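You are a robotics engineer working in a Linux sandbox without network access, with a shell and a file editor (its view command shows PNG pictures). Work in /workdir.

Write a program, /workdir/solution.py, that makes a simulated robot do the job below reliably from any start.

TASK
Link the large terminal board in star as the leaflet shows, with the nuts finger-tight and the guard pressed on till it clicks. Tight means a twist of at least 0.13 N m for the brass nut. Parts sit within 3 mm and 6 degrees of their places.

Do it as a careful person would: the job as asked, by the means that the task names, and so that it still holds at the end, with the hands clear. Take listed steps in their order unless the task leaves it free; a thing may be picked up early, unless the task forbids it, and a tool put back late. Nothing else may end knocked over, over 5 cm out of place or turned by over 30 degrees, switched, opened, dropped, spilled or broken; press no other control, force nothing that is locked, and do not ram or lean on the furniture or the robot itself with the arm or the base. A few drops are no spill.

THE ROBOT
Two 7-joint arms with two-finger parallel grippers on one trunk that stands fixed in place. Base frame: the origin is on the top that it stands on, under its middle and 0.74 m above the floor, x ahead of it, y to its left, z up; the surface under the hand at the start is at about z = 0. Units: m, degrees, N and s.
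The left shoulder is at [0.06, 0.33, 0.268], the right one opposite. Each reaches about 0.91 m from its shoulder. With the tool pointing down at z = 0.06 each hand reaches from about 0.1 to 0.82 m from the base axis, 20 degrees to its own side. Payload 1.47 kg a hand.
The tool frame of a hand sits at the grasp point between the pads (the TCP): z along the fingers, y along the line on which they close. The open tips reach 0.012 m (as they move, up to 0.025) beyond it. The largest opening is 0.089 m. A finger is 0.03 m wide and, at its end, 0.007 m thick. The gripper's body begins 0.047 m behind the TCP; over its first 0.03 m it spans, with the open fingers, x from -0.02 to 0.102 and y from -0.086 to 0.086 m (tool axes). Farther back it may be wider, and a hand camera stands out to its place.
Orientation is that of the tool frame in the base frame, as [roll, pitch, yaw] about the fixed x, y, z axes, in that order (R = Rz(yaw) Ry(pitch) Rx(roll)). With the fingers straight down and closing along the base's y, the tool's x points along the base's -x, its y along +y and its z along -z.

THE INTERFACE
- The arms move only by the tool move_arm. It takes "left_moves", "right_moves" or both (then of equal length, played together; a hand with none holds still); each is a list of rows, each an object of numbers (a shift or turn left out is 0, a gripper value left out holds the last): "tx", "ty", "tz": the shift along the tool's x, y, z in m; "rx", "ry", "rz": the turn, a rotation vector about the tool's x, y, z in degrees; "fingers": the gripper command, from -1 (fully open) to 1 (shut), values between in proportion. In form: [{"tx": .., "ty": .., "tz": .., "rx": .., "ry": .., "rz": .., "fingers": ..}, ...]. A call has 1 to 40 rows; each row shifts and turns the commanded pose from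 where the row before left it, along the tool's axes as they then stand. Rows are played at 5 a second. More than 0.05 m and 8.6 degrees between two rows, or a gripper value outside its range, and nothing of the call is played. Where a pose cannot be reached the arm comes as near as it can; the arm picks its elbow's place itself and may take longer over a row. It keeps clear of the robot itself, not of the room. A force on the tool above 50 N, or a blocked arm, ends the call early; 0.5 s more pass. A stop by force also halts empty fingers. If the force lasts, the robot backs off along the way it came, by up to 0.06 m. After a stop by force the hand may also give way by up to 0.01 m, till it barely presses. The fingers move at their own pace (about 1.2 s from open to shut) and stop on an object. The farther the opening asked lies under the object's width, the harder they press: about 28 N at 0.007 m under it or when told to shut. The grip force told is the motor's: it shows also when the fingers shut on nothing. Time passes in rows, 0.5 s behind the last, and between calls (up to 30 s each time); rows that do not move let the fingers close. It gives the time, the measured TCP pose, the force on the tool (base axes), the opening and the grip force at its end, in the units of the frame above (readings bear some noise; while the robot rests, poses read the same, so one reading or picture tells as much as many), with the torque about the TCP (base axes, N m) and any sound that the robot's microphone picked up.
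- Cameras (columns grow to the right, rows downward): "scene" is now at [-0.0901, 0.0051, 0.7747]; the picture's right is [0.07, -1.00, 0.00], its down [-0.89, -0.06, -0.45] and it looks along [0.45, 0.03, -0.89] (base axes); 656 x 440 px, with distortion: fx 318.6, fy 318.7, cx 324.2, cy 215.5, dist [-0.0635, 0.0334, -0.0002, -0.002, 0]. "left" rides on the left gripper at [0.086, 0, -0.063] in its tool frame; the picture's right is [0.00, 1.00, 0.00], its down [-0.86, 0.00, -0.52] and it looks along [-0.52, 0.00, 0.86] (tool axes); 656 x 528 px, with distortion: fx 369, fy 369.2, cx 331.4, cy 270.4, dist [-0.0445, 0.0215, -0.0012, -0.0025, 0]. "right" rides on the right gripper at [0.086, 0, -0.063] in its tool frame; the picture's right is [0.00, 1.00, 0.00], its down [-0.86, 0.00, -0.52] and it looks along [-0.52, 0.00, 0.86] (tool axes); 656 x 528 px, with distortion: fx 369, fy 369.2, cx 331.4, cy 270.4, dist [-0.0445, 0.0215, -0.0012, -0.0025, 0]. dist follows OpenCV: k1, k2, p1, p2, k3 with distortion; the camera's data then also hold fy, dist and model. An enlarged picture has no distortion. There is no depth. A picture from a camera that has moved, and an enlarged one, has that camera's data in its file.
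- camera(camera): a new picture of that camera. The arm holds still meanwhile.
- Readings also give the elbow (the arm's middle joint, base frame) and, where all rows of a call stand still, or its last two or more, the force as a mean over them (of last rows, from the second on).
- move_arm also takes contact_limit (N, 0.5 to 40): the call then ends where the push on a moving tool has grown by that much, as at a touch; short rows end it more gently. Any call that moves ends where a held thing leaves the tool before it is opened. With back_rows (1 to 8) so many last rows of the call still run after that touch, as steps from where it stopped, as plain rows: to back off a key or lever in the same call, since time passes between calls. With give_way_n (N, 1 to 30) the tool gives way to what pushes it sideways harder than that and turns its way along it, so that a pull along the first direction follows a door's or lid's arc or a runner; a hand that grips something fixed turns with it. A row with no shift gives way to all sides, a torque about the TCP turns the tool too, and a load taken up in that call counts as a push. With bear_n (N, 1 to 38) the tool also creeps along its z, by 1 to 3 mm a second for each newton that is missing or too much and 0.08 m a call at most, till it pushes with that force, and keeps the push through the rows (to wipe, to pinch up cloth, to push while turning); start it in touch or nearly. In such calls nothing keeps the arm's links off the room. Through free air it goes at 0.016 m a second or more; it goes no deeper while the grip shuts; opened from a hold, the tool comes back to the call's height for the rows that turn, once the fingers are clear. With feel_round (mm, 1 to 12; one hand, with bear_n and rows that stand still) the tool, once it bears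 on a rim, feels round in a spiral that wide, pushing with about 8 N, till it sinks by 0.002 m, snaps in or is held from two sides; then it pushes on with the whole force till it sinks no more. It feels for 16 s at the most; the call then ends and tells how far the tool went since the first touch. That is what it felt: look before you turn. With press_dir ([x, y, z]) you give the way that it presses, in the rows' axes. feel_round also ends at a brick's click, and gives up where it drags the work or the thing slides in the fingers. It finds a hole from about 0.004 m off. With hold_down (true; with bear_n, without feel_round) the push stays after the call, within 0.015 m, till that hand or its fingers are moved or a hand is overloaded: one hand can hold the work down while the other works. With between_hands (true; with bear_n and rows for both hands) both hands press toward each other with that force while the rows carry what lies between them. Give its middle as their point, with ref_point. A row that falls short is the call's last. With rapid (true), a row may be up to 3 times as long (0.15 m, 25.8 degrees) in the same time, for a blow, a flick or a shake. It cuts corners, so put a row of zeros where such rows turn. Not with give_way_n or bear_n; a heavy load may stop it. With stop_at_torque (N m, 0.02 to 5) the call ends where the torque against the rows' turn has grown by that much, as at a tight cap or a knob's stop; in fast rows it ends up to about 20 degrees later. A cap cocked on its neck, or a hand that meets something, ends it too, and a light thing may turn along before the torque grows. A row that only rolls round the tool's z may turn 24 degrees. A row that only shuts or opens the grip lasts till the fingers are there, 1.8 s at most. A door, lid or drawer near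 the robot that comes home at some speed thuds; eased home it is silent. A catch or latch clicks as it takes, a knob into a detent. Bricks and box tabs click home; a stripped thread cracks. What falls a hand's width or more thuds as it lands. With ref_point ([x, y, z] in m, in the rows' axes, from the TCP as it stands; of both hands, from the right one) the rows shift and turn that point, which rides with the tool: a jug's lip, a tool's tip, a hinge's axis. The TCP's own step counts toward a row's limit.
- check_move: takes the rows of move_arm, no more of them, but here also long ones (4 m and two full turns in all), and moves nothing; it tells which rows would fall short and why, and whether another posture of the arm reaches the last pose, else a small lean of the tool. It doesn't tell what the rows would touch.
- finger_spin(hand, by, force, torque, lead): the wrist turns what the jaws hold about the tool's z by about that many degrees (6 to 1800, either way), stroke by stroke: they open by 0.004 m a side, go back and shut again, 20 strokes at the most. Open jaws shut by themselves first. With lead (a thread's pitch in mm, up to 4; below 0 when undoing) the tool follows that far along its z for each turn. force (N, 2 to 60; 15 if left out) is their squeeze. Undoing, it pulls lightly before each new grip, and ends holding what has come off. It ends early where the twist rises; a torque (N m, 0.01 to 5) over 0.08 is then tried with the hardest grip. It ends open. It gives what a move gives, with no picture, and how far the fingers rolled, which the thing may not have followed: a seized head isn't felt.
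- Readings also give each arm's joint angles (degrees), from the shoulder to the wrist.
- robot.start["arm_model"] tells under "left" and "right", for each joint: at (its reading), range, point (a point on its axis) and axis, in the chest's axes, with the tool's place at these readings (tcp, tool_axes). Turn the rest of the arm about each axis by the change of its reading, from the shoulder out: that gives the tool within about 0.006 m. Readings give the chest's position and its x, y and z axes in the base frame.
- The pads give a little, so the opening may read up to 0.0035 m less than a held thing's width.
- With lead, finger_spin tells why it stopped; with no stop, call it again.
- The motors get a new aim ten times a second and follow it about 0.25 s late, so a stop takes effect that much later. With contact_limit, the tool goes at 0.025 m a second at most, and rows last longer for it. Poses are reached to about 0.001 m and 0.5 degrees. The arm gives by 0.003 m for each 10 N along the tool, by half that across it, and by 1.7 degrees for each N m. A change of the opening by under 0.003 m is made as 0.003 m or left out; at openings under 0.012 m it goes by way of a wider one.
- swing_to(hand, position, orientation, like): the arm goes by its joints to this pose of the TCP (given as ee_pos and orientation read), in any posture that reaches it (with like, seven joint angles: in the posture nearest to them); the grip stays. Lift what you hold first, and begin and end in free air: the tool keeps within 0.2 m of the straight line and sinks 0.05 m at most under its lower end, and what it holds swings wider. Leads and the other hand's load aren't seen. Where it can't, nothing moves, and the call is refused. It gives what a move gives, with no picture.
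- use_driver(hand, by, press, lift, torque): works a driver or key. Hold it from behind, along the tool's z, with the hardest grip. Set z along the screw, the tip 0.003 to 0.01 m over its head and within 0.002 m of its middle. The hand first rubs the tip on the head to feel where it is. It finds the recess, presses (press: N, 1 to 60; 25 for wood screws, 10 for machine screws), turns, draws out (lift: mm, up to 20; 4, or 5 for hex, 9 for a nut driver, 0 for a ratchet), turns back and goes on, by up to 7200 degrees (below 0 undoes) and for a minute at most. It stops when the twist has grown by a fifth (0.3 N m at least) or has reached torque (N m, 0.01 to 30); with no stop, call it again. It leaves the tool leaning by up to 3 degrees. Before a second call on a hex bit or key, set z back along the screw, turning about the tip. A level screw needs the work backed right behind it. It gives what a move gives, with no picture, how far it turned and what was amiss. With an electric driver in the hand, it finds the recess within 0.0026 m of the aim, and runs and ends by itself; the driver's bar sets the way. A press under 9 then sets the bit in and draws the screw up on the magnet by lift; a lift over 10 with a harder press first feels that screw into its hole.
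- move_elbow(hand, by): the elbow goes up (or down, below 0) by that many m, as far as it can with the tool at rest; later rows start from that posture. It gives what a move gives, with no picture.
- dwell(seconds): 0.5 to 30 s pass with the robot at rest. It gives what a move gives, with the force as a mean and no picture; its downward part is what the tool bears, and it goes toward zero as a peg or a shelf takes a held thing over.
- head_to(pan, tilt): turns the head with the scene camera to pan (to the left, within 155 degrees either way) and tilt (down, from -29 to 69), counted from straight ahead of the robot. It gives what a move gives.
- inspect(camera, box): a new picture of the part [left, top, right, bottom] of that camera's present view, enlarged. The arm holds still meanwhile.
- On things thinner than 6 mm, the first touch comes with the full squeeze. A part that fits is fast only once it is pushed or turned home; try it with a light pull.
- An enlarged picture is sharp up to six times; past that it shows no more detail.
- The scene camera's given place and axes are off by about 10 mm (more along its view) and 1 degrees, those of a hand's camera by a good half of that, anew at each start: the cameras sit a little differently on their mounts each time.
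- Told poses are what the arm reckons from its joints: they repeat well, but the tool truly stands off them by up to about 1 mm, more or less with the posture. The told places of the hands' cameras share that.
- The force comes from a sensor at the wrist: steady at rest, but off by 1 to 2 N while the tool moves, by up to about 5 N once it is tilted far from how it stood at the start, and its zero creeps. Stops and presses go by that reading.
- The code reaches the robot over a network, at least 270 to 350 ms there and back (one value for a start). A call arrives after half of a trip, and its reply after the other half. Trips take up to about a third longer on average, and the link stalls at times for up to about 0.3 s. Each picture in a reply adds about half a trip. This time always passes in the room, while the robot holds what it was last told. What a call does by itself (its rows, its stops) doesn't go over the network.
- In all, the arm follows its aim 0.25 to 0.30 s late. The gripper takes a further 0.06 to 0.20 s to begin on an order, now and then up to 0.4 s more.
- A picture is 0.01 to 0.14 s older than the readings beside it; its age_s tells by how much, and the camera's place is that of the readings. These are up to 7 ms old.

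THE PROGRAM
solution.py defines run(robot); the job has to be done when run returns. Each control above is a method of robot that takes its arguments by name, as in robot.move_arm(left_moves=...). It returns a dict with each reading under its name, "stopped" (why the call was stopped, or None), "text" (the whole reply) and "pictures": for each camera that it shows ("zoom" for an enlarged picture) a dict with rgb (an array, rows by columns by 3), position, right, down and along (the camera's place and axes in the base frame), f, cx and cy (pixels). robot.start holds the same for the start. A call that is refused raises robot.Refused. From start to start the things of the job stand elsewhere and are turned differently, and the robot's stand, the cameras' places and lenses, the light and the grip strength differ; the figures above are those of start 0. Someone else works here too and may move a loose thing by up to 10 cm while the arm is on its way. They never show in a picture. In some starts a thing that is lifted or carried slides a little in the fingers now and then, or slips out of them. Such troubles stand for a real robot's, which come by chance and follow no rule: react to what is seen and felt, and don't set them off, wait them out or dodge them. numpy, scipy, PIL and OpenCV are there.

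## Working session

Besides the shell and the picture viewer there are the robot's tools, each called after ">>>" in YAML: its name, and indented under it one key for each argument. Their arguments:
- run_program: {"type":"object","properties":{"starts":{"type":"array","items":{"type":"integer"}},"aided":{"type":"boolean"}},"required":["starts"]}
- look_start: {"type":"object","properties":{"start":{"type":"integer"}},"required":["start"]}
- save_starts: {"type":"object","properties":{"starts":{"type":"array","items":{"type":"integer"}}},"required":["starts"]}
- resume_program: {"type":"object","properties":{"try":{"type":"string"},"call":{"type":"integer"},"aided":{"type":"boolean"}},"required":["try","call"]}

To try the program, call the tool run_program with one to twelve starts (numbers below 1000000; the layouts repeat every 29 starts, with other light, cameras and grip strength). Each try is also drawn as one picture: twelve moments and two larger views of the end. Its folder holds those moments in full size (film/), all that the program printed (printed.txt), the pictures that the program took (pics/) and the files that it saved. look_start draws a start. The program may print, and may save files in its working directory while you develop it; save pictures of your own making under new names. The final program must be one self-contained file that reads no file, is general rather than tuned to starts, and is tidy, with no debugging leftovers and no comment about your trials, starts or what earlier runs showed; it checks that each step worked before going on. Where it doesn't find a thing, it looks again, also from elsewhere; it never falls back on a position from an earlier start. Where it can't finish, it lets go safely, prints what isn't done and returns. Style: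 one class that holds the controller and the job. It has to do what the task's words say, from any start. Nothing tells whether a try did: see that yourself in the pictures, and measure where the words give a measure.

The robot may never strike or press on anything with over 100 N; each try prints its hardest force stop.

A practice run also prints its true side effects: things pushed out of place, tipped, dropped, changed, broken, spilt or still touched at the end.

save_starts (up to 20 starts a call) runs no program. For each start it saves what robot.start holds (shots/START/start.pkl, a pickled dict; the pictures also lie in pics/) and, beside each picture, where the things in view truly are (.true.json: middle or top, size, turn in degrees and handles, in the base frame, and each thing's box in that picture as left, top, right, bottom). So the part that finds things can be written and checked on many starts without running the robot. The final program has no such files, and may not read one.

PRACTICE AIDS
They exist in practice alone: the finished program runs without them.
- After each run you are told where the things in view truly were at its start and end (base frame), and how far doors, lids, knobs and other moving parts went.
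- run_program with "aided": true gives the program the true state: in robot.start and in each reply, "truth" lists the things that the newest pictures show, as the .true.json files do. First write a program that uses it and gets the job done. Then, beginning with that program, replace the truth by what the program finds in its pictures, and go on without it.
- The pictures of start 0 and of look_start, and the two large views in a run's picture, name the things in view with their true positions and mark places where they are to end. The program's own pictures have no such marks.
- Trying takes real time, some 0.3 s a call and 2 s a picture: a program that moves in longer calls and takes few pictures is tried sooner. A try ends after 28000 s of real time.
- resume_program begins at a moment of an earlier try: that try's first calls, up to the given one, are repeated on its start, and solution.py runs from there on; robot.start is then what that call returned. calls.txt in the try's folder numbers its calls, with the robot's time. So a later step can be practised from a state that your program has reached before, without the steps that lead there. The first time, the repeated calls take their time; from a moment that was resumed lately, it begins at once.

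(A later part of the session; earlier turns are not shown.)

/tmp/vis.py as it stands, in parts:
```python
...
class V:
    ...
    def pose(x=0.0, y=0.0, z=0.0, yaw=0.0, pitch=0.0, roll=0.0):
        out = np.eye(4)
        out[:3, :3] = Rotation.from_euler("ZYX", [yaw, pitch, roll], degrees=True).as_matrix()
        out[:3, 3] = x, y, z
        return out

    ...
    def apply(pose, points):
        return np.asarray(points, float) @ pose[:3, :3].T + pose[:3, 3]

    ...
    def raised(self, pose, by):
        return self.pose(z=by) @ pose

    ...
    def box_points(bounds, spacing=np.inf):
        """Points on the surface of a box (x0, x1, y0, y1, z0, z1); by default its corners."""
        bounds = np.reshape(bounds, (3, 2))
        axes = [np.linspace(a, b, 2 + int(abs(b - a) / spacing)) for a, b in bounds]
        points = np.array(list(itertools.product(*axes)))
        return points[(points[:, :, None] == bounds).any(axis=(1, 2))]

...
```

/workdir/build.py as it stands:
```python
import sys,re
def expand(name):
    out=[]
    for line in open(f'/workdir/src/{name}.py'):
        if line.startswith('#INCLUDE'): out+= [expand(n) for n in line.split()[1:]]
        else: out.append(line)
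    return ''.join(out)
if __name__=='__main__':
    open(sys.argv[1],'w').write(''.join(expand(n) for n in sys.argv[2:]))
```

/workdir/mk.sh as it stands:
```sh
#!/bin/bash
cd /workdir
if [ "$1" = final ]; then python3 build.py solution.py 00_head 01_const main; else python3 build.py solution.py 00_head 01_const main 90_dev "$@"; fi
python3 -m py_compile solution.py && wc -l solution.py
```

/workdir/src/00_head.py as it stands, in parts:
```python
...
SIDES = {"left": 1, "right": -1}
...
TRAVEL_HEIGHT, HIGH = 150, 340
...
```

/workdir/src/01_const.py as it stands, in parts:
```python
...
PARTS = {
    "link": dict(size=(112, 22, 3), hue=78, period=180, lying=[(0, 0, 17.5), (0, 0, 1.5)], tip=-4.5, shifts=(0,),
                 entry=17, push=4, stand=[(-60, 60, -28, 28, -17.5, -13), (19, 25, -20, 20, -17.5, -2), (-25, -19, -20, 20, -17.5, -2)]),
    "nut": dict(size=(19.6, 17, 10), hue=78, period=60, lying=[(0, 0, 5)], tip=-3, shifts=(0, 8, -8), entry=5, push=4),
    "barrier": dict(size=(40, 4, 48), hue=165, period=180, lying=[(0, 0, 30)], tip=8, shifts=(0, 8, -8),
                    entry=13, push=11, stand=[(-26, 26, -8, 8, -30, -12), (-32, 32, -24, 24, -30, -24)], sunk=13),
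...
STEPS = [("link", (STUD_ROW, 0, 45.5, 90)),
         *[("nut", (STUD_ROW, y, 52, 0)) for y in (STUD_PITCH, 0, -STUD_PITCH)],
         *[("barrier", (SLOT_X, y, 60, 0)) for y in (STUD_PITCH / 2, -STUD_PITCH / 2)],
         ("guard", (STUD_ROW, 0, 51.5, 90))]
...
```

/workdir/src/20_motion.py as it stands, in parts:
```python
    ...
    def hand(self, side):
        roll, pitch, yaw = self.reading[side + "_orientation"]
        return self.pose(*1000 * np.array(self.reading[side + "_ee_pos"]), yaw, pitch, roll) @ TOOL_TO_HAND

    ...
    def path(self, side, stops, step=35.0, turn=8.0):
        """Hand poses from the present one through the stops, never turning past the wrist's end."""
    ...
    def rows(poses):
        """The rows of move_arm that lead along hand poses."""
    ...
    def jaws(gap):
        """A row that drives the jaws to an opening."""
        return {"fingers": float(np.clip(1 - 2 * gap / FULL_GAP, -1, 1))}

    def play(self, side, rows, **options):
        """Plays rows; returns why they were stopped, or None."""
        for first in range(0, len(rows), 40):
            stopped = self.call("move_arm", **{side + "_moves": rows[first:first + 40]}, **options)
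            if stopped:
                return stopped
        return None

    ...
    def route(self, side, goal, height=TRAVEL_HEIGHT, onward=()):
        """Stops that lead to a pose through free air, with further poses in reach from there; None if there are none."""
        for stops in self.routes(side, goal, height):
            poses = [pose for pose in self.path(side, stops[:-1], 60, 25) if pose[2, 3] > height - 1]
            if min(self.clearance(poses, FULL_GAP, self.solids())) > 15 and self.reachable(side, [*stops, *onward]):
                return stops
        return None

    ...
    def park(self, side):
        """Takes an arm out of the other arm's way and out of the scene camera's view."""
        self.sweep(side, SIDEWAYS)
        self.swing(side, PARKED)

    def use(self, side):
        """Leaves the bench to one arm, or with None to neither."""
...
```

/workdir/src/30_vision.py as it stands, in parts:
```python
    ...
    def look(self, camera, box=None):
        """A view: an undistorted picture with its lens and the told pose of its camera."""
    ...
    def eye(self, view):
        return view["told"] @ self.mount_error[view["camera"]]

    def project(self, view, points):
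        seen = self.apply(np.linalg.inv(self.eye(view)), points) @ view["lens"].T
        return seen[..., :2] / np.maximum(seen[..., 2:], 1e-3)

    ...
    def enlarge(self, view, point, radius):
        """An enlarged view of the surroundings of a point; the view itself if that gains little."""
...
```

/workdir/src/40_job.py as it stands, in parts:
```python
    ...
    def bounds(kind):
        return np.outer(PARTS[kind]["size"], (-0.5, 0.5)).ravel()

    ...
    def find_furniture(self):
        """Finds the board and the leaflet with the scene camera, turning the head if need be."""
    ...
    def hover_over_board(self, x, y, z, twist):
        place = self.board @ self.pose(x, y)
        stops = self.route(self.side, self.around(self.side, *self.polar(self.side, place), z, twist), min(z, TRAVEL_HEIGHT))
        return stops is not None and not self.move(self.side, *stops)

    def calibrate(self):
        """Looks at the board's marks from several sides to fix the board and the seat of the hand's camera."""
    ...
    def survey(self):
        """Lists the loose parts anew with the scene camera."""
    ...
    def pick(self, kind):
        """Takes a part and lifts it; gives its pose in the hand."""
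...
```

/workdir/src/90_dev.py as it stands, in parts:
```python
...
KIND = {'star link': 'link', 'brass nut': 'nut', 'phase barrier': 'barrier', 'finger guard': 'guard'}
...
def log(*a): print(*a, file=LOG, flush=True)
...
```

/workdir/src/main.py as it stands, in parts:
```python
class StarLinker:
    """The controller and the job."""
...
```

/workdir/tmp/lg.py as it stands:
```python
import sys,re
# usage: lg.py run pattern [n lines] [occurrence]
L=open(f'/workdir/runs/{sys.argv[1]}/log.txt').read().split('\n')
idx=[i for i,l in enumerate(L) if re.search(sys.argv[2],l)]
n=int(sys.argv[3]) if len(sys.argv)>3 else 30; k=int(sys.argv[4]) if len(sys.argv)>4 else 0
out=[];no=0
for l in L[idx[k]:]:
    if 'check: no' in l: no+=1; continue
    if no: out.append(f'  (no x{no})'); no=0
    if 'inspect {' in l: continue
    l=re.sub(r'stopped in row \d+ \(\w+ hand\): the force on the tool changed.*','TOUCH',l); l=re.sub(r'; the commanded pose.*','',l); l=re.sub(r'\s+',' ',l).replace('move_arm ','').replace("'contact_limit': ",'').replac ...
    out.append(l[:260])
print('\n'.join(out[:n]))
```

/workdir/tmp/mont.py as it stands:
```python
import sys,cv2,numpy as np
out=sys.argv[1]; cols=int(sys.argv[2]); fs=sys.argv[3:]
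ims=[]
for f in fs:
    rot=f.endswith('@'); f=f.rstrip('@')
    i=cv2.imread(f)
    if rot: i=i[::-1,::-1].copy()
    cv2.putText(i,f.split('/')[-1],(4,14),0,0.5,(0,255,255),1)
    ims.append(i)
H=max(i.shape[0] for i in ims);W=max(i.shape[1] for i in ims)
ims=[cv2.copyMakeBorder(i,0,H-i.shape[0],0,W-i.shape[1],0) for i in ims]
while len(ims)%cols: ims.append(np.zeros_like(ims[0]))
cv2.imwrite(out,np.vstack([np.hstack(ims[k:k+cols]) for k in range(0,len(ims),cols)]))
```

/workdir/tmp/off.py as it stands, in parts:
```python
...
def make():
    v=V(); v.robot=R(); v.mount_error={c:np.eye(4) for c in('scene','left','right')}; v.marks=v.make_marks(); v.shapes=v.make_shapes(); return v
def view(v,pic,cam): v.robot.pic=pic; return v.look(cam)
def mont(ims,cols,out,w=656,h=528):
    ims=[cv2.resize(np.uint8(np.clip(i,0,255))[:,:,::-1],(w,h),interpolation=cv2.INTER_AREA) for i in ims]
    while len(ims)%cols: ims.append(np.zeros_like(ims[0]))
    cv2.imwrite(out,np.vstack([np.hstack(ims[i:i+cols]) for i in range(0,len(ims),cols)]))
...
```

```bash
cd /workdir && grep -E '^(>|<) ' runs/014_start56/log.txt | cut -c1-200 | sed -n '14,110p'
```

```text
< match nut = [0.84, [219.5 258.5   5.   51.8   0.    0. ]] err [2.5 0.5 0. ] yaw 0.8 tilt 0 (0.1s)
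< match nut = [0.11, [-37.6  42.5   5.   56.7   0.    0. ]] err [-127.6   12.5    0. ] yaw 7.7 tilt 0 (0.2s)
< match nut = [0.06, [  8.  377.4   5.   43.    0.    0. ]] err [-209.   119.4    0. ] yaw -8.0 tilt 0 (0.2s)
< match nut = [0.03, [307.3 165.    5.   -1.7   0.    0. ]] err [-122.7   41.    -0. ] yaw -22.7 tilt 0 (0.1s)
< match nut = [0.11, [248.1 160.7   5.   -2.4   0.    0. ]] err [ 31.1 -97.3   0. ] yaw 6.6 tilt 0 (0.1s)
< survey = None mount [ 2.3 -0.6 10.6  0.9 -0.5 -0.5] TRUTH [('link', [0.29, 0.16, 0.018], 0.0, 0), ('barrier', [0.245, -0.252, 0.03], -90.0, 0), ('barrier', [0.245, -0.308, 0.03], -90.0, 0), ('nut', 
< plan_grasp link = [291.7 159.9  38.  179.7   0.    0. ]  (0.1s)
< match link = [0.82, [290.  160.6  17.5  -0.1   0.    0. ]] err [ 0.   0.6 -0.5] yaw -0.1 tilt 0 (0.5s)
< plan_grasp link = [290.  160.6  38.  179.9   0.    0. ]  (0.1s)
< pick = [  0.4   0.2 -20.4  -0.3  -0.3   0. ]  (3.0s)
> carry link [  0.4   0.2 -20.4  -0.3  -0.3   0. ] [22.5  0.  45.5 90.   0.   0. ]
< carry = [22.5  0.  45.5 90.   0.   0. ]  (0.0s)
> insert link [  0.4   0.2 -20.4  -0.3  -0.3   0. ] [22.5  0.  45.5 90.   0.   0. ]
< fix_board = None board [310.4 -49.3   0.2  -0.    0.    0. ] mount [ 3.  -0.4  2.2 -0.4 -0.2 -0.1] (0.0s)
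< find_hold link = [  0.7   0.  -20.4   0.   -0.3   0. ] was [  0.4   0.2 -20.4  -0.3  -0.3   0. ] err [0.6 0.6 0.8] yaw -0.2 tilt 0 (1.0s)
< insert = True  (1.1s)
< fit = None [('link', [0.333, -0.05, 0.046], -90.0, 0)] (4.1s)
> fit nut [22.5 45.  52.   0.   0.   0. ]
> pick nut
< plan_grasp nut = [431.1 122.9  27.  140.2   0.    0. ]  (0.5s)
< match nut = [0.88, [429.7 124.4   5.   20.8   0.    0. ]] err [-0.3  0.4  0. ] yaw -0.2 tilt 0 (0.2s)
< plan_grasp nut = [429.7 124.4  27.  140.8   0.    0. ]  (0.5s)
< pick = [ -0.   -0.1 -21.8   0.2  -0.    0.2]  (1.3s)
> carry nut [ -0.   -0.1 -21.8   0.2  -0.    0.2] [22.5 45.  61.   0.   0.   0. ]
< carry = [ 22.5  45.   61.  120.    0.    0. ]  (0.0s)
> insert nut [ -0.   -0.1 -21.8   0.2  -0.    0.2] [ 22.5  45.   61.  120.    0.    0. ]
< fix_board = None board [310.4 -49.1   0.4  -0.    0.    0. ] mount [ 3.  -0.4  2.2 -0.4 -0.2 -0.1] (0.0s)
< find_hold nut = [  0.7   0.  -21.2   0.   -0.1   0. ] was [ -0.   -0.1 -21.8   0.2  -0.    0.2] err [-0.   1.2 -0.3] yaw -0.2 tilt 0 (1.0s)
< insert = True  (1.0s)
< fit = None [('nut', [0.332, -0.005, 0.061], 0.0, 0), ('nut', [0.217, 0.258, 0.005], -9.0, 0), ('nut', [0.09, 0.03, 0.005], -11.0, 0)] (2.4s)
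> fit nut [22.5  0.  52.   0.   0.   0. ]
> pick nut
< plan_grasp nut = [218.  258.7  30.  171.8 -15.    0. ]  (0.5s)
< match nut = [0.94, [216.9 258.6   5.   51.9   0.    0. ]] err [-0.1  0.6  0. ] yaw 0.9 tilt 0 (0.2s)
< plan_grasp nut = [215.4 258.9  30.  171.9 -15.    0. ]  (0.4s)
< pick = [ -7.1  -0.3 -23.5   0.2  14.6  -0.2]  (1.1s)
> carry nut [ -7.1  -0.3 -23.5   0.2  14.6  -0.2] [22.5  0.  61.   0.   0.   0. ]
< carry = [ 22.5   0.   61.  120.    0.    0. ]  (0.0s)
> insert nut [ -7.1  -0.3 -23.5   0.2  14.6  -0.2] [ 22.5   0.   61.  120.    0.    0. ]
< fix_board = None board [310.2 -49.    0.2  -0.    0.    0. ] mount [ 3.  -0.4  2.2 -0.4 -0.2 -0.1] (0.0s)
< find_hold nut = [ -6.5   0.  -23.3   0.   14.3   0. ] was [ -7.1  -0.3 -23.5   0.2  14.6  -0.2] err [-0.9  0.8 -0. ] yaw -0.1 tilt 0 (0.8s)
< insert = True  (0.9s)
< fit = None [('nut', [0.332, -0.005, 0.061], 0.0, 0), ('nut', [0.332, -0.05, 0.061], -60.0, 0), ('nut', [0.09, 0.03, 0.005], -11.0, 0)] (2.0s)
> fit nut [ 22.5 -45.   52.    0.    0.    0. ]
> pick nut
> survey
< match guard = [0.80, [ 295.9 -194.6   15.5    3.6    0.     0. ]] err [-0.1  0.4 -0.5] yaw 0.6 tilt 0 (0.2s)
< match barrier = [0.86, [ 245.4 -307.9   30.    -0.1    0.     0. ]] err [0.4 0.1 0. ] yaw -0.1 tilt 0 (0.2s)
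< match barrier = [0.92, [ 245.3 -251.6   30.    -0.1    0.     0. ]] err [0.3 0.4 0. ] yaw -0.1 tilt 0 (0.1s)
< match nut = [0.11, [-38.6  42.4   5.   52.4   0.    0. ]] err [-128.6   12.4    0. ] yaw 3.4 tilt 0 (0.2s)
< match nut = [0.07, [  6.3 378.6   5.   46.6   0.    0. ]] err [-83.7 348.6   0. ] yaw -2.4 tilt 0 (0.2s)
< match nut = [0.05, [312.6 150.3   5.   37.    0.    0. ]] err [-19.4 155.3 -56. ] yaw -23.0 tilt 0 (0.1s)
< match nut = [0.08, [259.8 181.9   5.   62.6   0.    0. ]] err [-72.2 186.9 -56. ] yaw 2.6 tilt 0 (0.2s)
< survey = None mount [ 3.2 -0.3 10.1  0.7 -0.6 -0.6] TRUTH [('link', [0.333, -0.05, 0.046], -90.0, 0), ('barrier', [0.245, -0.252, 0.03], -90.0, 0), ('barrier', [0.245, -0.308, 0.03], -90.0, 0), ('nu
< match nut = [0.73, [89.9 31.6  5.  49.1  0.   0. ]] err [-0.1  1.6 -0. ] yaw 0.1 tilt 0 (0.2s)
< plan_grasp nut = [89.9 31.6 27.  49.1  0.   0. ]  (0.7s)
< match nut = [0.00, [95.5 43.4  5.  39.9  0.   0. ]] err [-236.5   48.4  -56. ] yaw -20.1 tilt 0 (0.2s)
< match nut = [0.05, [31.8 -1.7  5.  -3.6  0.   0. ]] err [-300.2    3.3  -56. ] yaw -3.6 tilt 0 (0.2s)
< match nut = [0.09, [-6.7 -5.5  5.   2.   0.   0. ]] err [-338.7   -0.5  -56. ] yaw 2.0 tilt 0 (0.2s)
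< match nut = [0.00, [  5.8 176.6   5.   28.6   0.    0. ]] err [-326.2  181.6  -56. ] yaw 28.6 tilt 0 (0.1s)
< match nut = [0.13, [265.9 179.7   5.   17.1   0.    0. ]] err [-66.1 184.7 -56. ] yaw 17.1 tilt 0 (0.2s)
> survey
< match guard = [0.81, [ 295.9 -194.6   15.5    3.5    0.     0. ]] err [-0.1  0.4 -0.5] yaw 0.5 tilt 0 (0.2s)
< match barrier = [0.89, [ 245.1 -307.7   30.    -0.1    0.     0. ]] err [0.1 0.3 0. ] yaw -0.1 tilt 0 (0.2s)
< match barrier = [0.92, [ 245.2 -251.5   30.    -0.1    0.     0. ]] err [0.2 0.5 0. ] yaw -0.1 tilt 0 (0.2s)
< match nut = [0.11, [-38.7  42.5   5.   29.5   0.    0. ]] err [-370.7   47.5  -56. ] yaw 29.5 tilt 0 (0.2s)
< match nut = [0.06, [  5.9 378.3   5.   45.4   0.    0. ]] err [-326.1  383.3  -56. ] yaw -14.6 tilt 0 (0.2s)
< match nut = [0.08, [313.  142.6   5.   20.4   0.    0. ]] err [-19.  147.6 -56. ] yaw 20.4 tilt 0 (0.2s)
< match nut = [0.10, [312.1 142.5   5.   27.5   0.    0. ]] err [-19.9 147.5 -56. ] yaw 27.5 tilt 0 (0.2s)
< survey = None mount [ 3.5  0.2 10.1  0.7 -0.6 -0.5] TRUTH [('link', [0.333, -0.05, 0.046], -90.0, 0), ('barrier', [0.245, -0.252, 0.03], -90.0, 0), ('barrier', [0.245, -0.308, 0.03], -90.0, 0), ('nu
< match nut = [0.73, [89.9 31.5  5.  48.9  0.   0. ]] err [-0.1  1.5  0. ] yaw -0.1 tilt 0 (0.2s)
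< plan_grasp nut = [89.9 31.5 27.  48.9  0.   0. ]  (0.8s)
< match nut = [0.00, [95.4 45.1  5.  21.2  0.   0. ]] err [-236.6   50.1  -56. ] yaw 21.2 tilt 0 (0.1s)
< match nut = [0.05, [31.8 -3.   5.   2.4  0.   0. ]] err [-300.2    2.   -56. ] yaw 2.4 tilt 0 (0.2s)
< match nut = [0.11, [-3.1 -3.3  5.  17.7  0.   0. ]] err [-335.1    1.7  -56. ] yaw 17.7 tilt 0 (0.1s)
< match nut = [0.00, [  6.9 175.6   5.   16.6   0.    0. ]] err [-325.1  180.6  -56. ] yaw 16.6 tilt 0 (0.1s)
< match nut = [0.10, [315.7 181.2   5.   28.5   0.    0. ]] err [-16.3 186.2 -56. ] yaw 28.5 tilt 0 (0.2s)
> survey
< match guard = [0.80, [ 295.9 -194.6   15.5    3.6    0.     0. ]] err [-0.1  0.4 -0.5] yaw 0.6 tilt 0 (0.2s)
< match barrier = [0.88, [ 245.4 -307.8   30.    -0.1    0.     0. ]] err [ 0.4  0.2 -0. ] yaw -0.1 tilt 0 (0.2s)
< match barrier = [0.92, [ 245.3 -251.6   30.    -0.1    0.     0. ]] err [0.3 0.4 0. ] yaw -0.1 tilt 0 (0.2s)
< match nut = [0.11, [-38.6  42.4   5.   54.1   0.    0. ]] err [-370.6   47.4  -56. ] yaw -5.9 tilt 0 (0.2s)
< match nut = [0.06, [  5.9 378.1   5.   41.9   0.    0. ]] err [-326.1  383.1  -56. ] yaw -18.1 tilt 0 (0.2s)
< match nut = [0.11, [304.6 182.2   5.    3.8   0.    0. ]] err [-27.4 187.2 -56. ] yaw 3.8 tilt 0 (0.2s)
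< match nut = [0.08, [260.  181.7   5.   60.5   0.    0. ]] err [-72.  186.7 -56. ] yaw 0.5 tilt 0 (0.2s)
< survey = None mount [ 3.4 -0.1 10.2  0.7 -0.6 -0.5] TRUTH [('link', [0.333, -0.05, 0.046], -90.0, 0), ('barrier', [0.245, -0.252, 0.03], -90.0, 0), ('barrier', [0.245, -0.308, 0.03], -90.0, 0), ('nu
< match nut = [0.73, [90.1 31.4  5.  48.5  0.   0. ]] err [0.1 1.4 0. ] yaw -0.5 tilt 0 (0.2s)
< plan_grasp nut = [90.1 31.4 27.  48.5  0.   0. ]  (0.8s)
< match nut = [0.00, [97.1 44.8  5.   3.5  0.   0. ]] err [-234.9   49.8  -56. ] yaw 3.5 tilt 0 (0.2s)
< match nut = [0.04, [32.3 -1.6  5.  -0.7  0.   0. ]] err [-299.7    3.4  -56. ] yaw -0.7 tilt 0 (0.2s)
< match nut = [0.08, [-2.6 -5.8  5.  37.5  0.   0. ]] err [-334.6   -0.8  -56. ] yaw -22.5 tilt 0 (0.2s)
< match nut = [0.00, [ 11.7 179.2   5.   -2.    0.    0. ]] err [-320.3  184.2  -56. ] yaw -2.0 tilt 0 (0.1s)
< match nut = [0.07, [275.2 150.6   5.   17.4   0.    0. ]] err [-56.8 155.6 -56. ] yaw 17.4 tilt 0 (0.2s)
> survey
< match guard = [0.81, [ 295.9 -194.6   15.5    3.5    0.     0. ]] err [-0.1  0.4 -0.5] yaw 0.5 tilt 0 (0.2s)
< match barrier = [0.88, [ 245.3 -307.8   30.    -0.1    0.     0. ]] err [0.3 0.2 0. ] yaw -0.1 tilt 0 (0.1s)
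< match barrier = [0.92, [ 245.2 -251.5   30.    -0.1    0.     0. ]] err [0.2 0.5 0. ] yaw -0.1 tilt 0 (0.2s)
```

View /workdir/tmp/m.png

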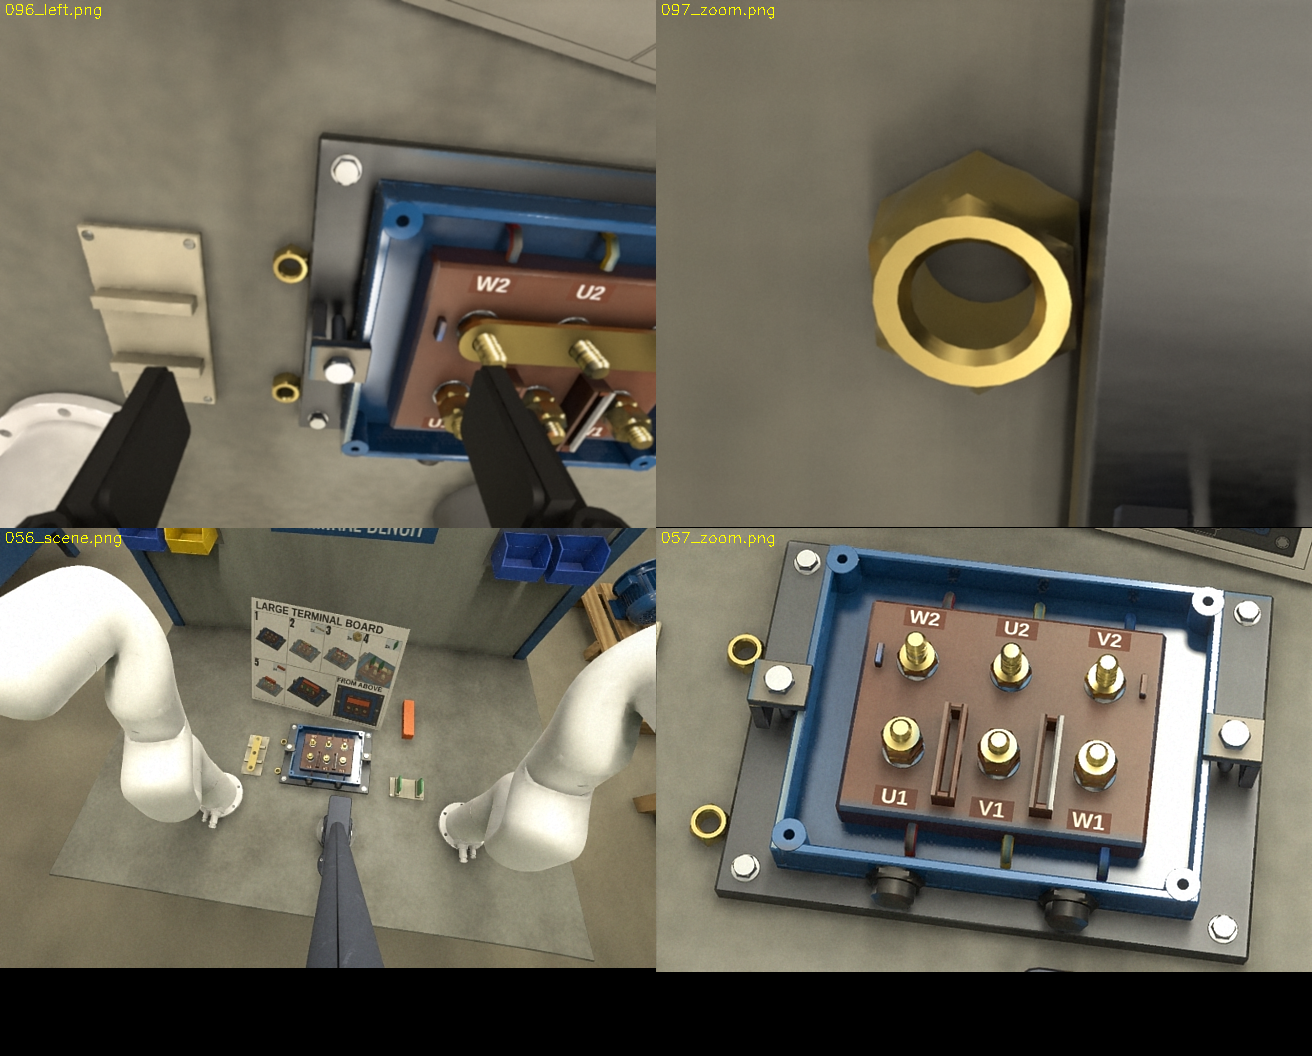

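```bash
cd /workdir && python3 tmp/lg.py 014_start56 'plan_grasp nut = \[89.9 31.6' 8 0; ls runs/014_start56/pics | grep -v json | tr '\n' ' ' | cut -c1-1500
```

```text
< plan_grasp nut = [89.9 31.6 27. 49.1 0. 0. ] (0.7s)
 #140 t260 l [12] [104.2 18.6 103.1 49.2 0. 0.1] F [ 0.3 0. -0.2] g88.4 
 #141 pic 'left'}
< match nut = [0.00, [95.5 43.4 5. 39.9 0. 0. ]] err [-236.5 48.4 -56. ] yaw -20.1 tilt 0 (0.2s)
< match nut = [0.05, [31.8 -1.7 5. -3.6 0. 0. ]] err [-300.2 3.3 -56. ] yaw -3.6 tilt 0 (0.2s)
< match nut = [0.09, [-6.7 -5.5 5. 2. 0. 0. ]] err [-338.7 -0.5 -56. ] yaw 2.0 tilt 0 (0.2s)
< match nut = [0.00, [ 5.8 176.6 5. 28.6 0. 0. ]] err [-326.2 181.6 -56. ] yaw 28.6 tilt 0 (0.1s)
< match nut = [0.13, [265.9 179.7 5. 17.1 0. 0. ]] err [-66.1 184.7 -56. ] yaw 17.1 tilt 0 (0.2s)
000_left.png 000_right.png 000_scene.png 007_scene.png 014_left.png 017_left.png 021_left.png 025_left.png 036_right.png 039_right.png 043_right.png 047_right.png 052_scene.png 053_zoom.png 054_zoom.png 055_zoom.png 056_zoom.png 057_zoom.png 058_zoom.png 059_zoom.png 060_zoom.png 061_zoom.png 063_zoom.png 064_zoom.png 070_left.png 082_left.png 090_left.png 091_zoom.png 103_left.png 104_zoom.png 117_left.png 118_zoom.png 129_left.png 130_zoom.png 141_scene.png 142_zoom.png 143_zoom.png 144_zoom.png 145_zoom.png 146_zoom.png 147_zoom.png 148_zoom.png 149_zoom.png 155_left.png 156_zoom.png 167_left.png 168_zoom.png 169_zoom.png 171_zoom.png 172_zoom.png 173_zoom.png 178_scene.png 179_zoom.png 180_zoom.png 181_zoom.png 182_zoom.png 183_zoom.png 184_zoom.png 185_zoom.png 186_zoom.png 192_left.png 193_zoom.png 208_left.png 209_zoom.png 210_zoom.png 211_zoom.png 212_zoom.png 213_zoom.png 218_scene.png 219_zoom.png 220_zoom.png 221_zoom.png 222_zoom.png 223_zoom.png 224_zoom.png 225_zoom.png 226_zoom.png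 232_left.png 233_zoom.png 248_left.png 249_zoom.png 250_zoom.png 251_zoom.png 252_zoom.png 253_zoom.png 258_scene.png 259_zoom.png 260_zoom.png 261_zoom.png 262_zoom.png 263_zoom.png 264_zoom.png 265_zoom.png 266_zoom.png 271_left.png 272_zoom.png 284_left.png 285_zoom.png 286_zoom.png 287_zoom.png 288_zoom.png 289_zoom.png 294_scene.png 295_zoom.png 296_zoom.png 297_zoom.png 298_zoom.png 299_zoom.png 300_zoom.png 301_zoom.png 302_zoom.png 307_left.png 308_zoom.png 324_left.png 325_z
```

```bash
cd /workdir && python3 tmp/mont.py tmp/m.png 2 runs/014_start56/pics/141_scene.png runs/014_start56/pics/155_left.png runs/014_start56/pics/167_left.png runs/014_start56/pics/168_zoom.png; grep -E '^(>|<) ' runs/014_start56/log.txt | cut -c1-160 | grep -n -E 'plan_grasp nut|match nut = .0.[5-9]' | tail -12
```

```text
116:< match nut = [0.76, [90.2 31.6  5.  49.   0.   0. ]] err [0.2 1.6 0. ] yaw -0.0 tilt 0 (0.2s)
117:< plan_grasp nut = [90.2 31.6 27.  49.   0.   0. ]  (0.6s)
132:< match nut = [0.75, [90.2 31.5  5.  48.7  0.   0. ]] err [0.2 1.5 0. ] yaw -0.3 tilt 0 (0.2s)
133:< plan_grasp nut = [90.2 31.5 27.  48.7  0.   0. ]  (0.8s)
148:< match nut = [0.76, [89.9 31.5  5.  48.6  0.   0. ]] err [-0.1  1.5  0. ] yaw -0.4 tilt 0 (0.2s)
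149:< plan_grasp nut = [89.9 31.5 27.  48.6  0.   0. ]  (0.8s)
164:< match nut = [0.75, [89.9 31.5  5.  48.9  0.   0. ]] err [-0.1  1.5  0. ] yaw -0.1 tilt 0 (0.2s)
165:< plan_grasp nut = [89.9 31.5 27.  48.9  0.   0. ]  (0.7s)
180:< match nut = [0.76, [90.  31.6  5.  49.1  0.   0. ]] err [0.  1.6 0. ] yaw 0.1 tilt 0 (0.2s)
181:< plan_grasp nut = [ 88.5  31.8  30.  169.1 -15.    0. ]  (2.3s)
182:< match nut = [0.95, [89.8 30.8  5.  49.5  0.   0. ]] err [-0.2  0.8  0. ] yaw 0.5 tilt 0 (0.2s)
183:< plan_grasp nut = [ 88.3  31.   30.  169.5 -15.    0. ]  (2.1s)
```

View /workdir/tmp/m.png

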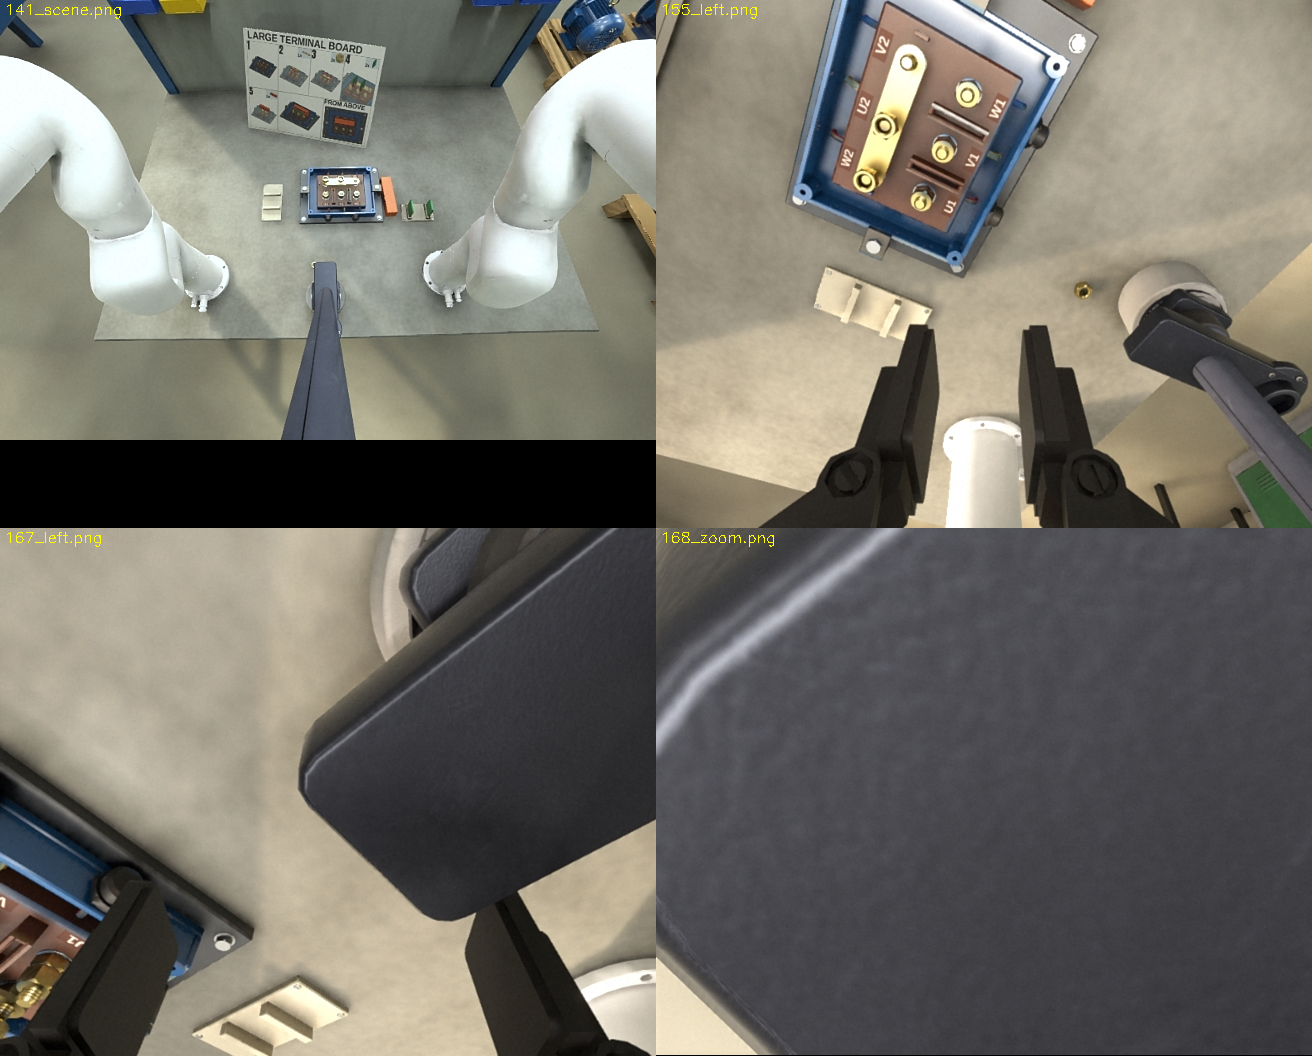

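```bash
cd /workdir && for r in 013_start14 014_start57; do n=$(grep -n 'left the tool' runs/$r/log.txt | head -1 | cut -d: -f1); sed -n "$((n-7)),$((n+1))p" runs/$r/log.txt | cut -c1-260 | sed 's/  */ /g'; echo; done; python3 tmp/holds.py 014 | tail -30; cat tmp/holds.py
```

```text
 #156 t717 move_arm r [1] [ 295. -151.2 137.9 -179.7 0.1 -0.3] F [ 0.1 0.7 -0.4] g16.5 
 #157 t720 move_arm r [3] {'contact_limit': 8} [ 294.7 -151. 82.5 -179.6 -0.1 -0.2] F [ 0.7 0.2 -0.8] g16.5 
 #158 t722 move_arm r [4] {'contact_limit': 8} [ 294.9 -150.7 63.9 -179.7 -0.1 0.3] F [ 0.1 0.5 -0.4] g16.5 
 #159 t724 move_arm r [1] [ 294.8 -150.8 63.7 -179.7 -0.1 0.3] F [ 0.1 0.6 -0.6] g4.0 
 #160 t725 move_arm r [1] {'contact_limit': 25} [ 294.9 -150.8 83.4 -179.7 0. 0.3] F [ 0.1 0.5 -0.7] g4.0 
< pick = [ -0.2 0. -33.9 -0. 0.1 -0.3] (1.0s)
> carry barrier [ -0.2 0. -33.9 -0. 0.1 -0.3] [-25. 22.5 60. 0. 0. 0. ]
 #162 t728 move_arm r [11] [ 324.9 19.9 163.3 -179.7 -0.1 0.5] F [ 0.1 0.6 -0.7] g0.0 ['heard: thud', 'stopped in row 9 (right hand): the held thing left the tool; the commanded pose is now the measured one']
 #163 t732 move_arm r [2] {'contact_limit': 5} [ 333.8 72.5 122.6 -179.7 -0.1 0.4] F [-0.1 0.6 -0.6] g0.0 

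 #56 t130 move_arm l [1] [196.2 209.6 116. 179.5 -14.8 0.2] F [-0.1 -0.6 -0.2] g34.0 
 #57 t134 move_arm l [3] {'contact_limit': 8} [ 196.2 210.4 61.5 -179.8 -14.9 -0.2] F [-0.1 -0.4 -0.3] g34.0 
 #58 t136 move_arm l [4] {'contact_limit': 8} [195.7 210.2 40.4 179.7 -15.1 -0.1] F [-0.1 -0.4 -0.3] g34.0 
 #59 t138 move_arm l [1] [195.7 210.2 40.5 179.7 -15. -0.1] F [-0.1 -0.5 -0.3] g22.0 
 #60 t140 move_arm l [3] {'contact_limit': 20} [195.3 210.3 62.8 179.7 -15.1 -0.1] F [-0.3 -0.4 -1. ] g22.0 
< pick = [ 0. 0.4 -23.7 0.3 15.1 0.2] (2.5s)
> carry link [ 0. 0.4 -23.7 0.3 15.1 0.2] [22.5 0. 45.5 90. 0. 0. ]
 #62 t142 move_arm l [16] [202.4 174.7 149.7 165. -15.1 -0.1] F [-0.3 -0.4 -0.4] g12.0 ['stopped in row 6 (left hand): the held thing left the tool; the commanded pose is now the measured one']
< carry = None (0.0s)

014_start10 barrier [ -2.6 -30.7  -7.5] [  0.  -33.5   0.2] err [4.1 0.  2. ] tilt 0
014_start10 barrier [ -5.5 -28.7 -12.4] [ -2.6 -30.7  -7.5] err [ 6.5 -0.1  5.3] tilt 7
014_start10 barrier [ -1.1 -30.7  -2.4] [ -5.5 -28.7 -12.4] err [1.8 0.  3.1] tilt 11
014_start10 feel 7 holds 9 picks 14 surveys 1 maxerr 1.8
014_start13 feel 0 holds 1 picks 16 surveys 1 maxerr 1.0
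014_start3 feel 2 holds 7 picks 14 surveys 1 maxerr 1.9
014_start31 feel 2 holds 7 picks 15 surveys 2 maxerr 1.2
014_start37 barrier [  0.9 -37.3   6.1] [ -0.1 -32.8   0.1] err [-1.9  0.3 -4.3] tilt 0
014_start37 guard [ -1.5 -29.3  14.7] [ -0.2 -27.1  15. ] err [ 0.1  0.3 -0.9] tilt 0
014_start37 feel 1 holds 7 picks 18 surveys 1 maxerr 1.2
014_start38 barrier [ -2.9 -36.6  14.5] [ -3.4 -36.7  15.1] err [-2.6 -0.2 -0.3] tilt 0
014_start38 barrier [  1.8 -43.5  24.3] [ -0.3 -41.9  28.1] err [-4.6  0.3 -0.5] tilt 0
014_start38 guard [ 41.8 -25.4  -0. ] [ 42.4 -23.2  -0.1] err [ 0.  -0.3 -1.7] tilt 0
014_start38 feel 2 holds 7 picks 14 surveys 1 maxerr 2.6
014_start4 link [ -0.1 -22.    0.3] [  0.  -21.2   0.2] err [-0.2  1.1 -2.5] tilt 1
014_start4 nut [  9.7 -23.3   0.7] [  8.1 -22.    0.5] err [-0.8  1.9 -2.3] tilt 1
014_start4 nut [  1.6 -25.6  -0.2] [ -0.3 -22.8   0. ] err [-0.2  3.  -2.8] tilt 0
014_start4 nut [  1.4 -23.3  -0.7] [  0.3 -22.3  -0.4] err [-0.1  2.8 -3.4] tilt 0
014_start4 feel 3 holds 7 picks 14 surveys 1 maxerr 2.3
014_start5 guard [ -0.6 -30.2  -1.4] [  0.  -22.8   0.1] err [-0.3  0.6 -0.8] tilt 0
014_start5 feel 3 holds 7 picks 14 surveys 1 maxerr 2.1
014_start56 guard [-39.6 -23.5   0.4] [-41.8 -23.2   0.2] err [-0.4 -1.8 -0.8] tilt 0
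014_start56 feel 3 holds 7 picks 21 surveys 9 maxerr 2.5
014_start57 barrier [  2.4 -44.8  32.1] [  0.1 -42.1  28. ] err [-3.6  0.6 -1.6] tilt 1
014_start57 feel 2 holds 6 picks 17 surveys 2 maxerr 2.4
014_start6 nut [ 10.  -22.7   0.3] [  7.8 -22.    0.2] err [-0.3  2.2 -0.5] tilt 0
014_start6 feel 2 holds 7 picks 15 surveys 1 maxerr 1.9
014_start7 feel 2 holds 7 picks 17 surveys 1 maxerr 1.8
import glob,re,sys,numpy as np
for f in sorted(glob.glob(f'/workdir/runs/{sys.argv[1]}_*/log.txt')):
    L=open(f).read().split('\n'); 
    for l in L:
        m=re.match(r'< find_hold (\w+) = \[(.*?)\] was \[(.*?)\] err \[(.*?)\] yaw (\S+) tilt (\d+)',l)
        if m:
            a,b,e=(np.array(m[i].split(),float) for i in(2,3,4))
            if np.abs(a-b)[[0,2,4]].max()>2 or np.abs(e).max()>2.2 or int(m[6])>2: print(f.split('/')[3],m[1],a[[0,2,4]],b[[0,2,4]],'err',e,'tilt',m[6])
    print(f.split('/')[3],'feel',sum('feel_round' in l for l in L),'holds',sum('< find_hold' in l for l in L), 'picks',sum('< plan_grasp' in l for l in L),'surveys',sum('> survey' in l for l in L), 'maxerr', max([np.abs(np.array(m[1].split(),float)).max() for l in L for m in [re.match(r'< match \w+ = \[0\.[4-9].*err \[(.*?)\]',l)] if m]))
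```

```bash
cd /workdir && cat > tmp/meas.py <<'EOF'
exec(open('/workdir/tmp/off.py').read())
import json
from PIL import Image
def load(v,path,cam=None):
    j=json.load(open(path+'.json')); j['rgb']=np.array(Image.open(path+'.png').convert('RGB'))
    return view(v,j,cam or path.split('_')[-1].replace('zoom','scene'))
def tri(v,obs):
    A=np.zeros((3,3));b=np.zeros(3)
    for vw,px in obs:
        e=v.eye(vw); r=e[:3,:3]@np.linalg.solve(vw['lens'],[*px,1.]); r/=np.linalg.norm(r); M=np.eye(3)-np.outer(r,r); A+=M; b+=M@e[:3,3]
    return np.linalg.solve(A,b)
EOF
cat > tmp/a.py <<'EOF'
exec(open('/workdir/tmp/meas.py').read())
v=make(); v.mount_error['left']=v.pose(3,-.4,2.2,-.4,-.2,-.1); v.mount_error['scene']=v.pose(3.2,-.3,10.1,.7,-.6,-.6)
R_='/workdir/runs/014_start56/pics/'
s=load(v,R_+'141_scene');a=load(v,R_+'155_left');b=load(v,R_+'167_left')
ims=[]
for vw in (s,a,b):
    im=np.uint8(vw['rgb']).copy()
    for box,c in (((-45,45,-45,45,0,25),(255,0,0)),((-60,50,-22,22,0,125),(0,255,0))):
        P=v.box_points(box,6); 
        P=P[((P[:,:,None]==np.reshape(box,(3,2))).any(2).sum(1)>=2)]
        for p in v.project(vw,P): 
            if abs(p).max()<2000: cv2.circle(im,tuple(int(x) for x in p),1,c,-1)
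    ims.append(im)
ims[0]=cv2.resize(ims[0][220:400,210:440],None,fx=3,fy=3)
mont(ims,3,'/workdir/tmp/m.png')
EOF
python3 tmp/a.py
```

```text
(no output)
```

View /workdir/tmp/m.png

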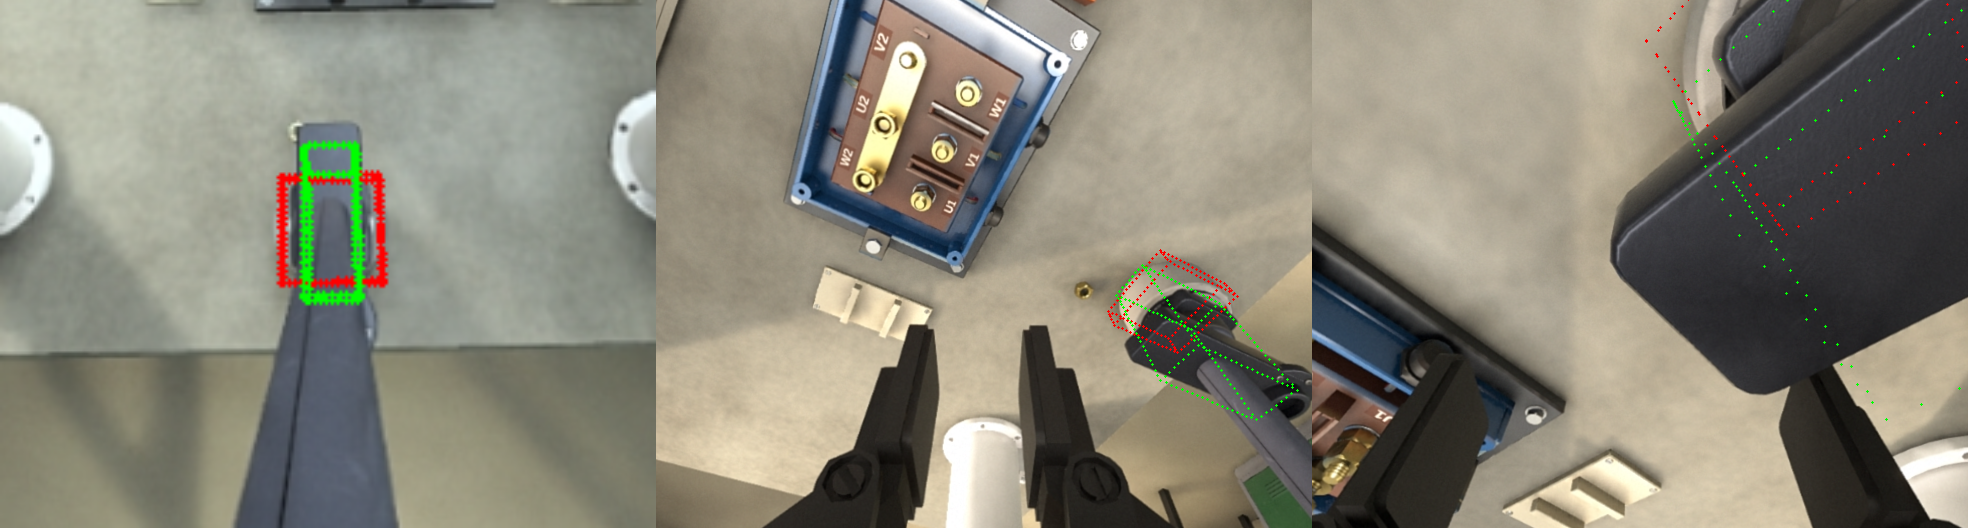

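```bash
cd /workdir && cat > src/exp_drop.py <<'EOF'
import random
def _pack(view): return dict(camera=view['camera'], lens=view['lens'], told=view['told'], png=cv2.imencode('.png', np.uint8(view['rgb']))[1])
def _run(job):
    for side in SIDES: job.park(side)
    job.find_furniture()
    for side in SIDES: job.use(side); job.calibrate()
    job.survey(); ref = _pack(job.enlarge(job.look('scene'), job.board[:3, 3], 130))
    rnd = random.Random(int(job.board[0, 3] * 1000))
    for kind, place in STEPS:
        place = job.pose(*place)
        try: hold = job.pick(kind)
        except RuntimeError as e: log('skip', e); continue
        side = job.side
        seat = min((place @ job.pose(yaw=y) for y in range(0, 360, PARTS[kind]['period'])), key=lambda s: abs(job.twist(side, job.board @ s @ np.linalg.inv(hold))))
        goal = job.board @ seat @ np.linalg.inv(hold)
        hang = -job.apply(hold, job.box_points(job.bounds(kind)))[:, 2].min(); height = max(hang + 105, TRAVEL_HEIGHT)
        stops = job.route(side, job.raised(goal, height - goal[2, 3]), height) or [job.raised(job.hand(side), 90)]
        poses = job.path(side, stops); rows = job.rows(poses)
        far = [i for i, p in enumerate(poses[1:]) if np.linalg.norm((p - poses[0])[:2, 3]) < 190]
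        i = rnd.choice(far[1:]); rows[max(i - 1, 0)].update(job.jaws(PARTS[kind]['size'][1] + 14))
        job.play(side, rows)
    job.use(None); scene = job.look('scene'); T = [t for t in job.robot.scene_truth if t['name'] in KIND]
    data = dict(ref=ref, scene=_pack(scene), close=_pack(job.enlarge(scene, job.board[:3, 3], 130)), board=job.board, mount=job.mount_error, furniture=job.furniture, stands=job.stands, parts=[])
    for t in T:
        c = np.array(t['centre']) * 1000; data['parts'].append(dict(kind=KIND[t['name']], truth=t, zoom=_pack(job.enlarge(scene, c, 0.9 * max(PARTS[KIND[t['name']]]['size']) + 4)), views=[]))
    job.loose = []
    near = lambda p: min(SIDES, key=lambda s: np.linalg.norm(job.shoulder[s] - 1000 * np.array(p['truth']['centre'][:2])) + 400 * (np.linalg.norm(job.shoulder[s] - 1000 * np.array(p['truth']['centre'][:2])) < 190))
    for p in sorted(data['parts'], key=near):
        t = p['truth']; job.use(near(p)); c = np.linalg.inv(job.board) @ np.r_[np.array(t['centre']) * 1000, 1]
        print(p['kind'][:3], np.round(c[:3]), t['tilt'], end='; ')
        if t['tilt'] < 4 and c[2] < PARTS[p['kind']]['lying'][0][2] + 2: continue
        for twist in (-120, -40, 40, 120):
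            if job.hover_over_board(c[0] + 8, c[1] - 6, 150, twist): p['views'].append(_pack(job.look(job.side)))
    pickle.dump(data, open('drops.pkl', 'wb'))
StarLinker.run = _run
EOF
./mk.sh exp_drop
```

```text
1045 solution.py
```

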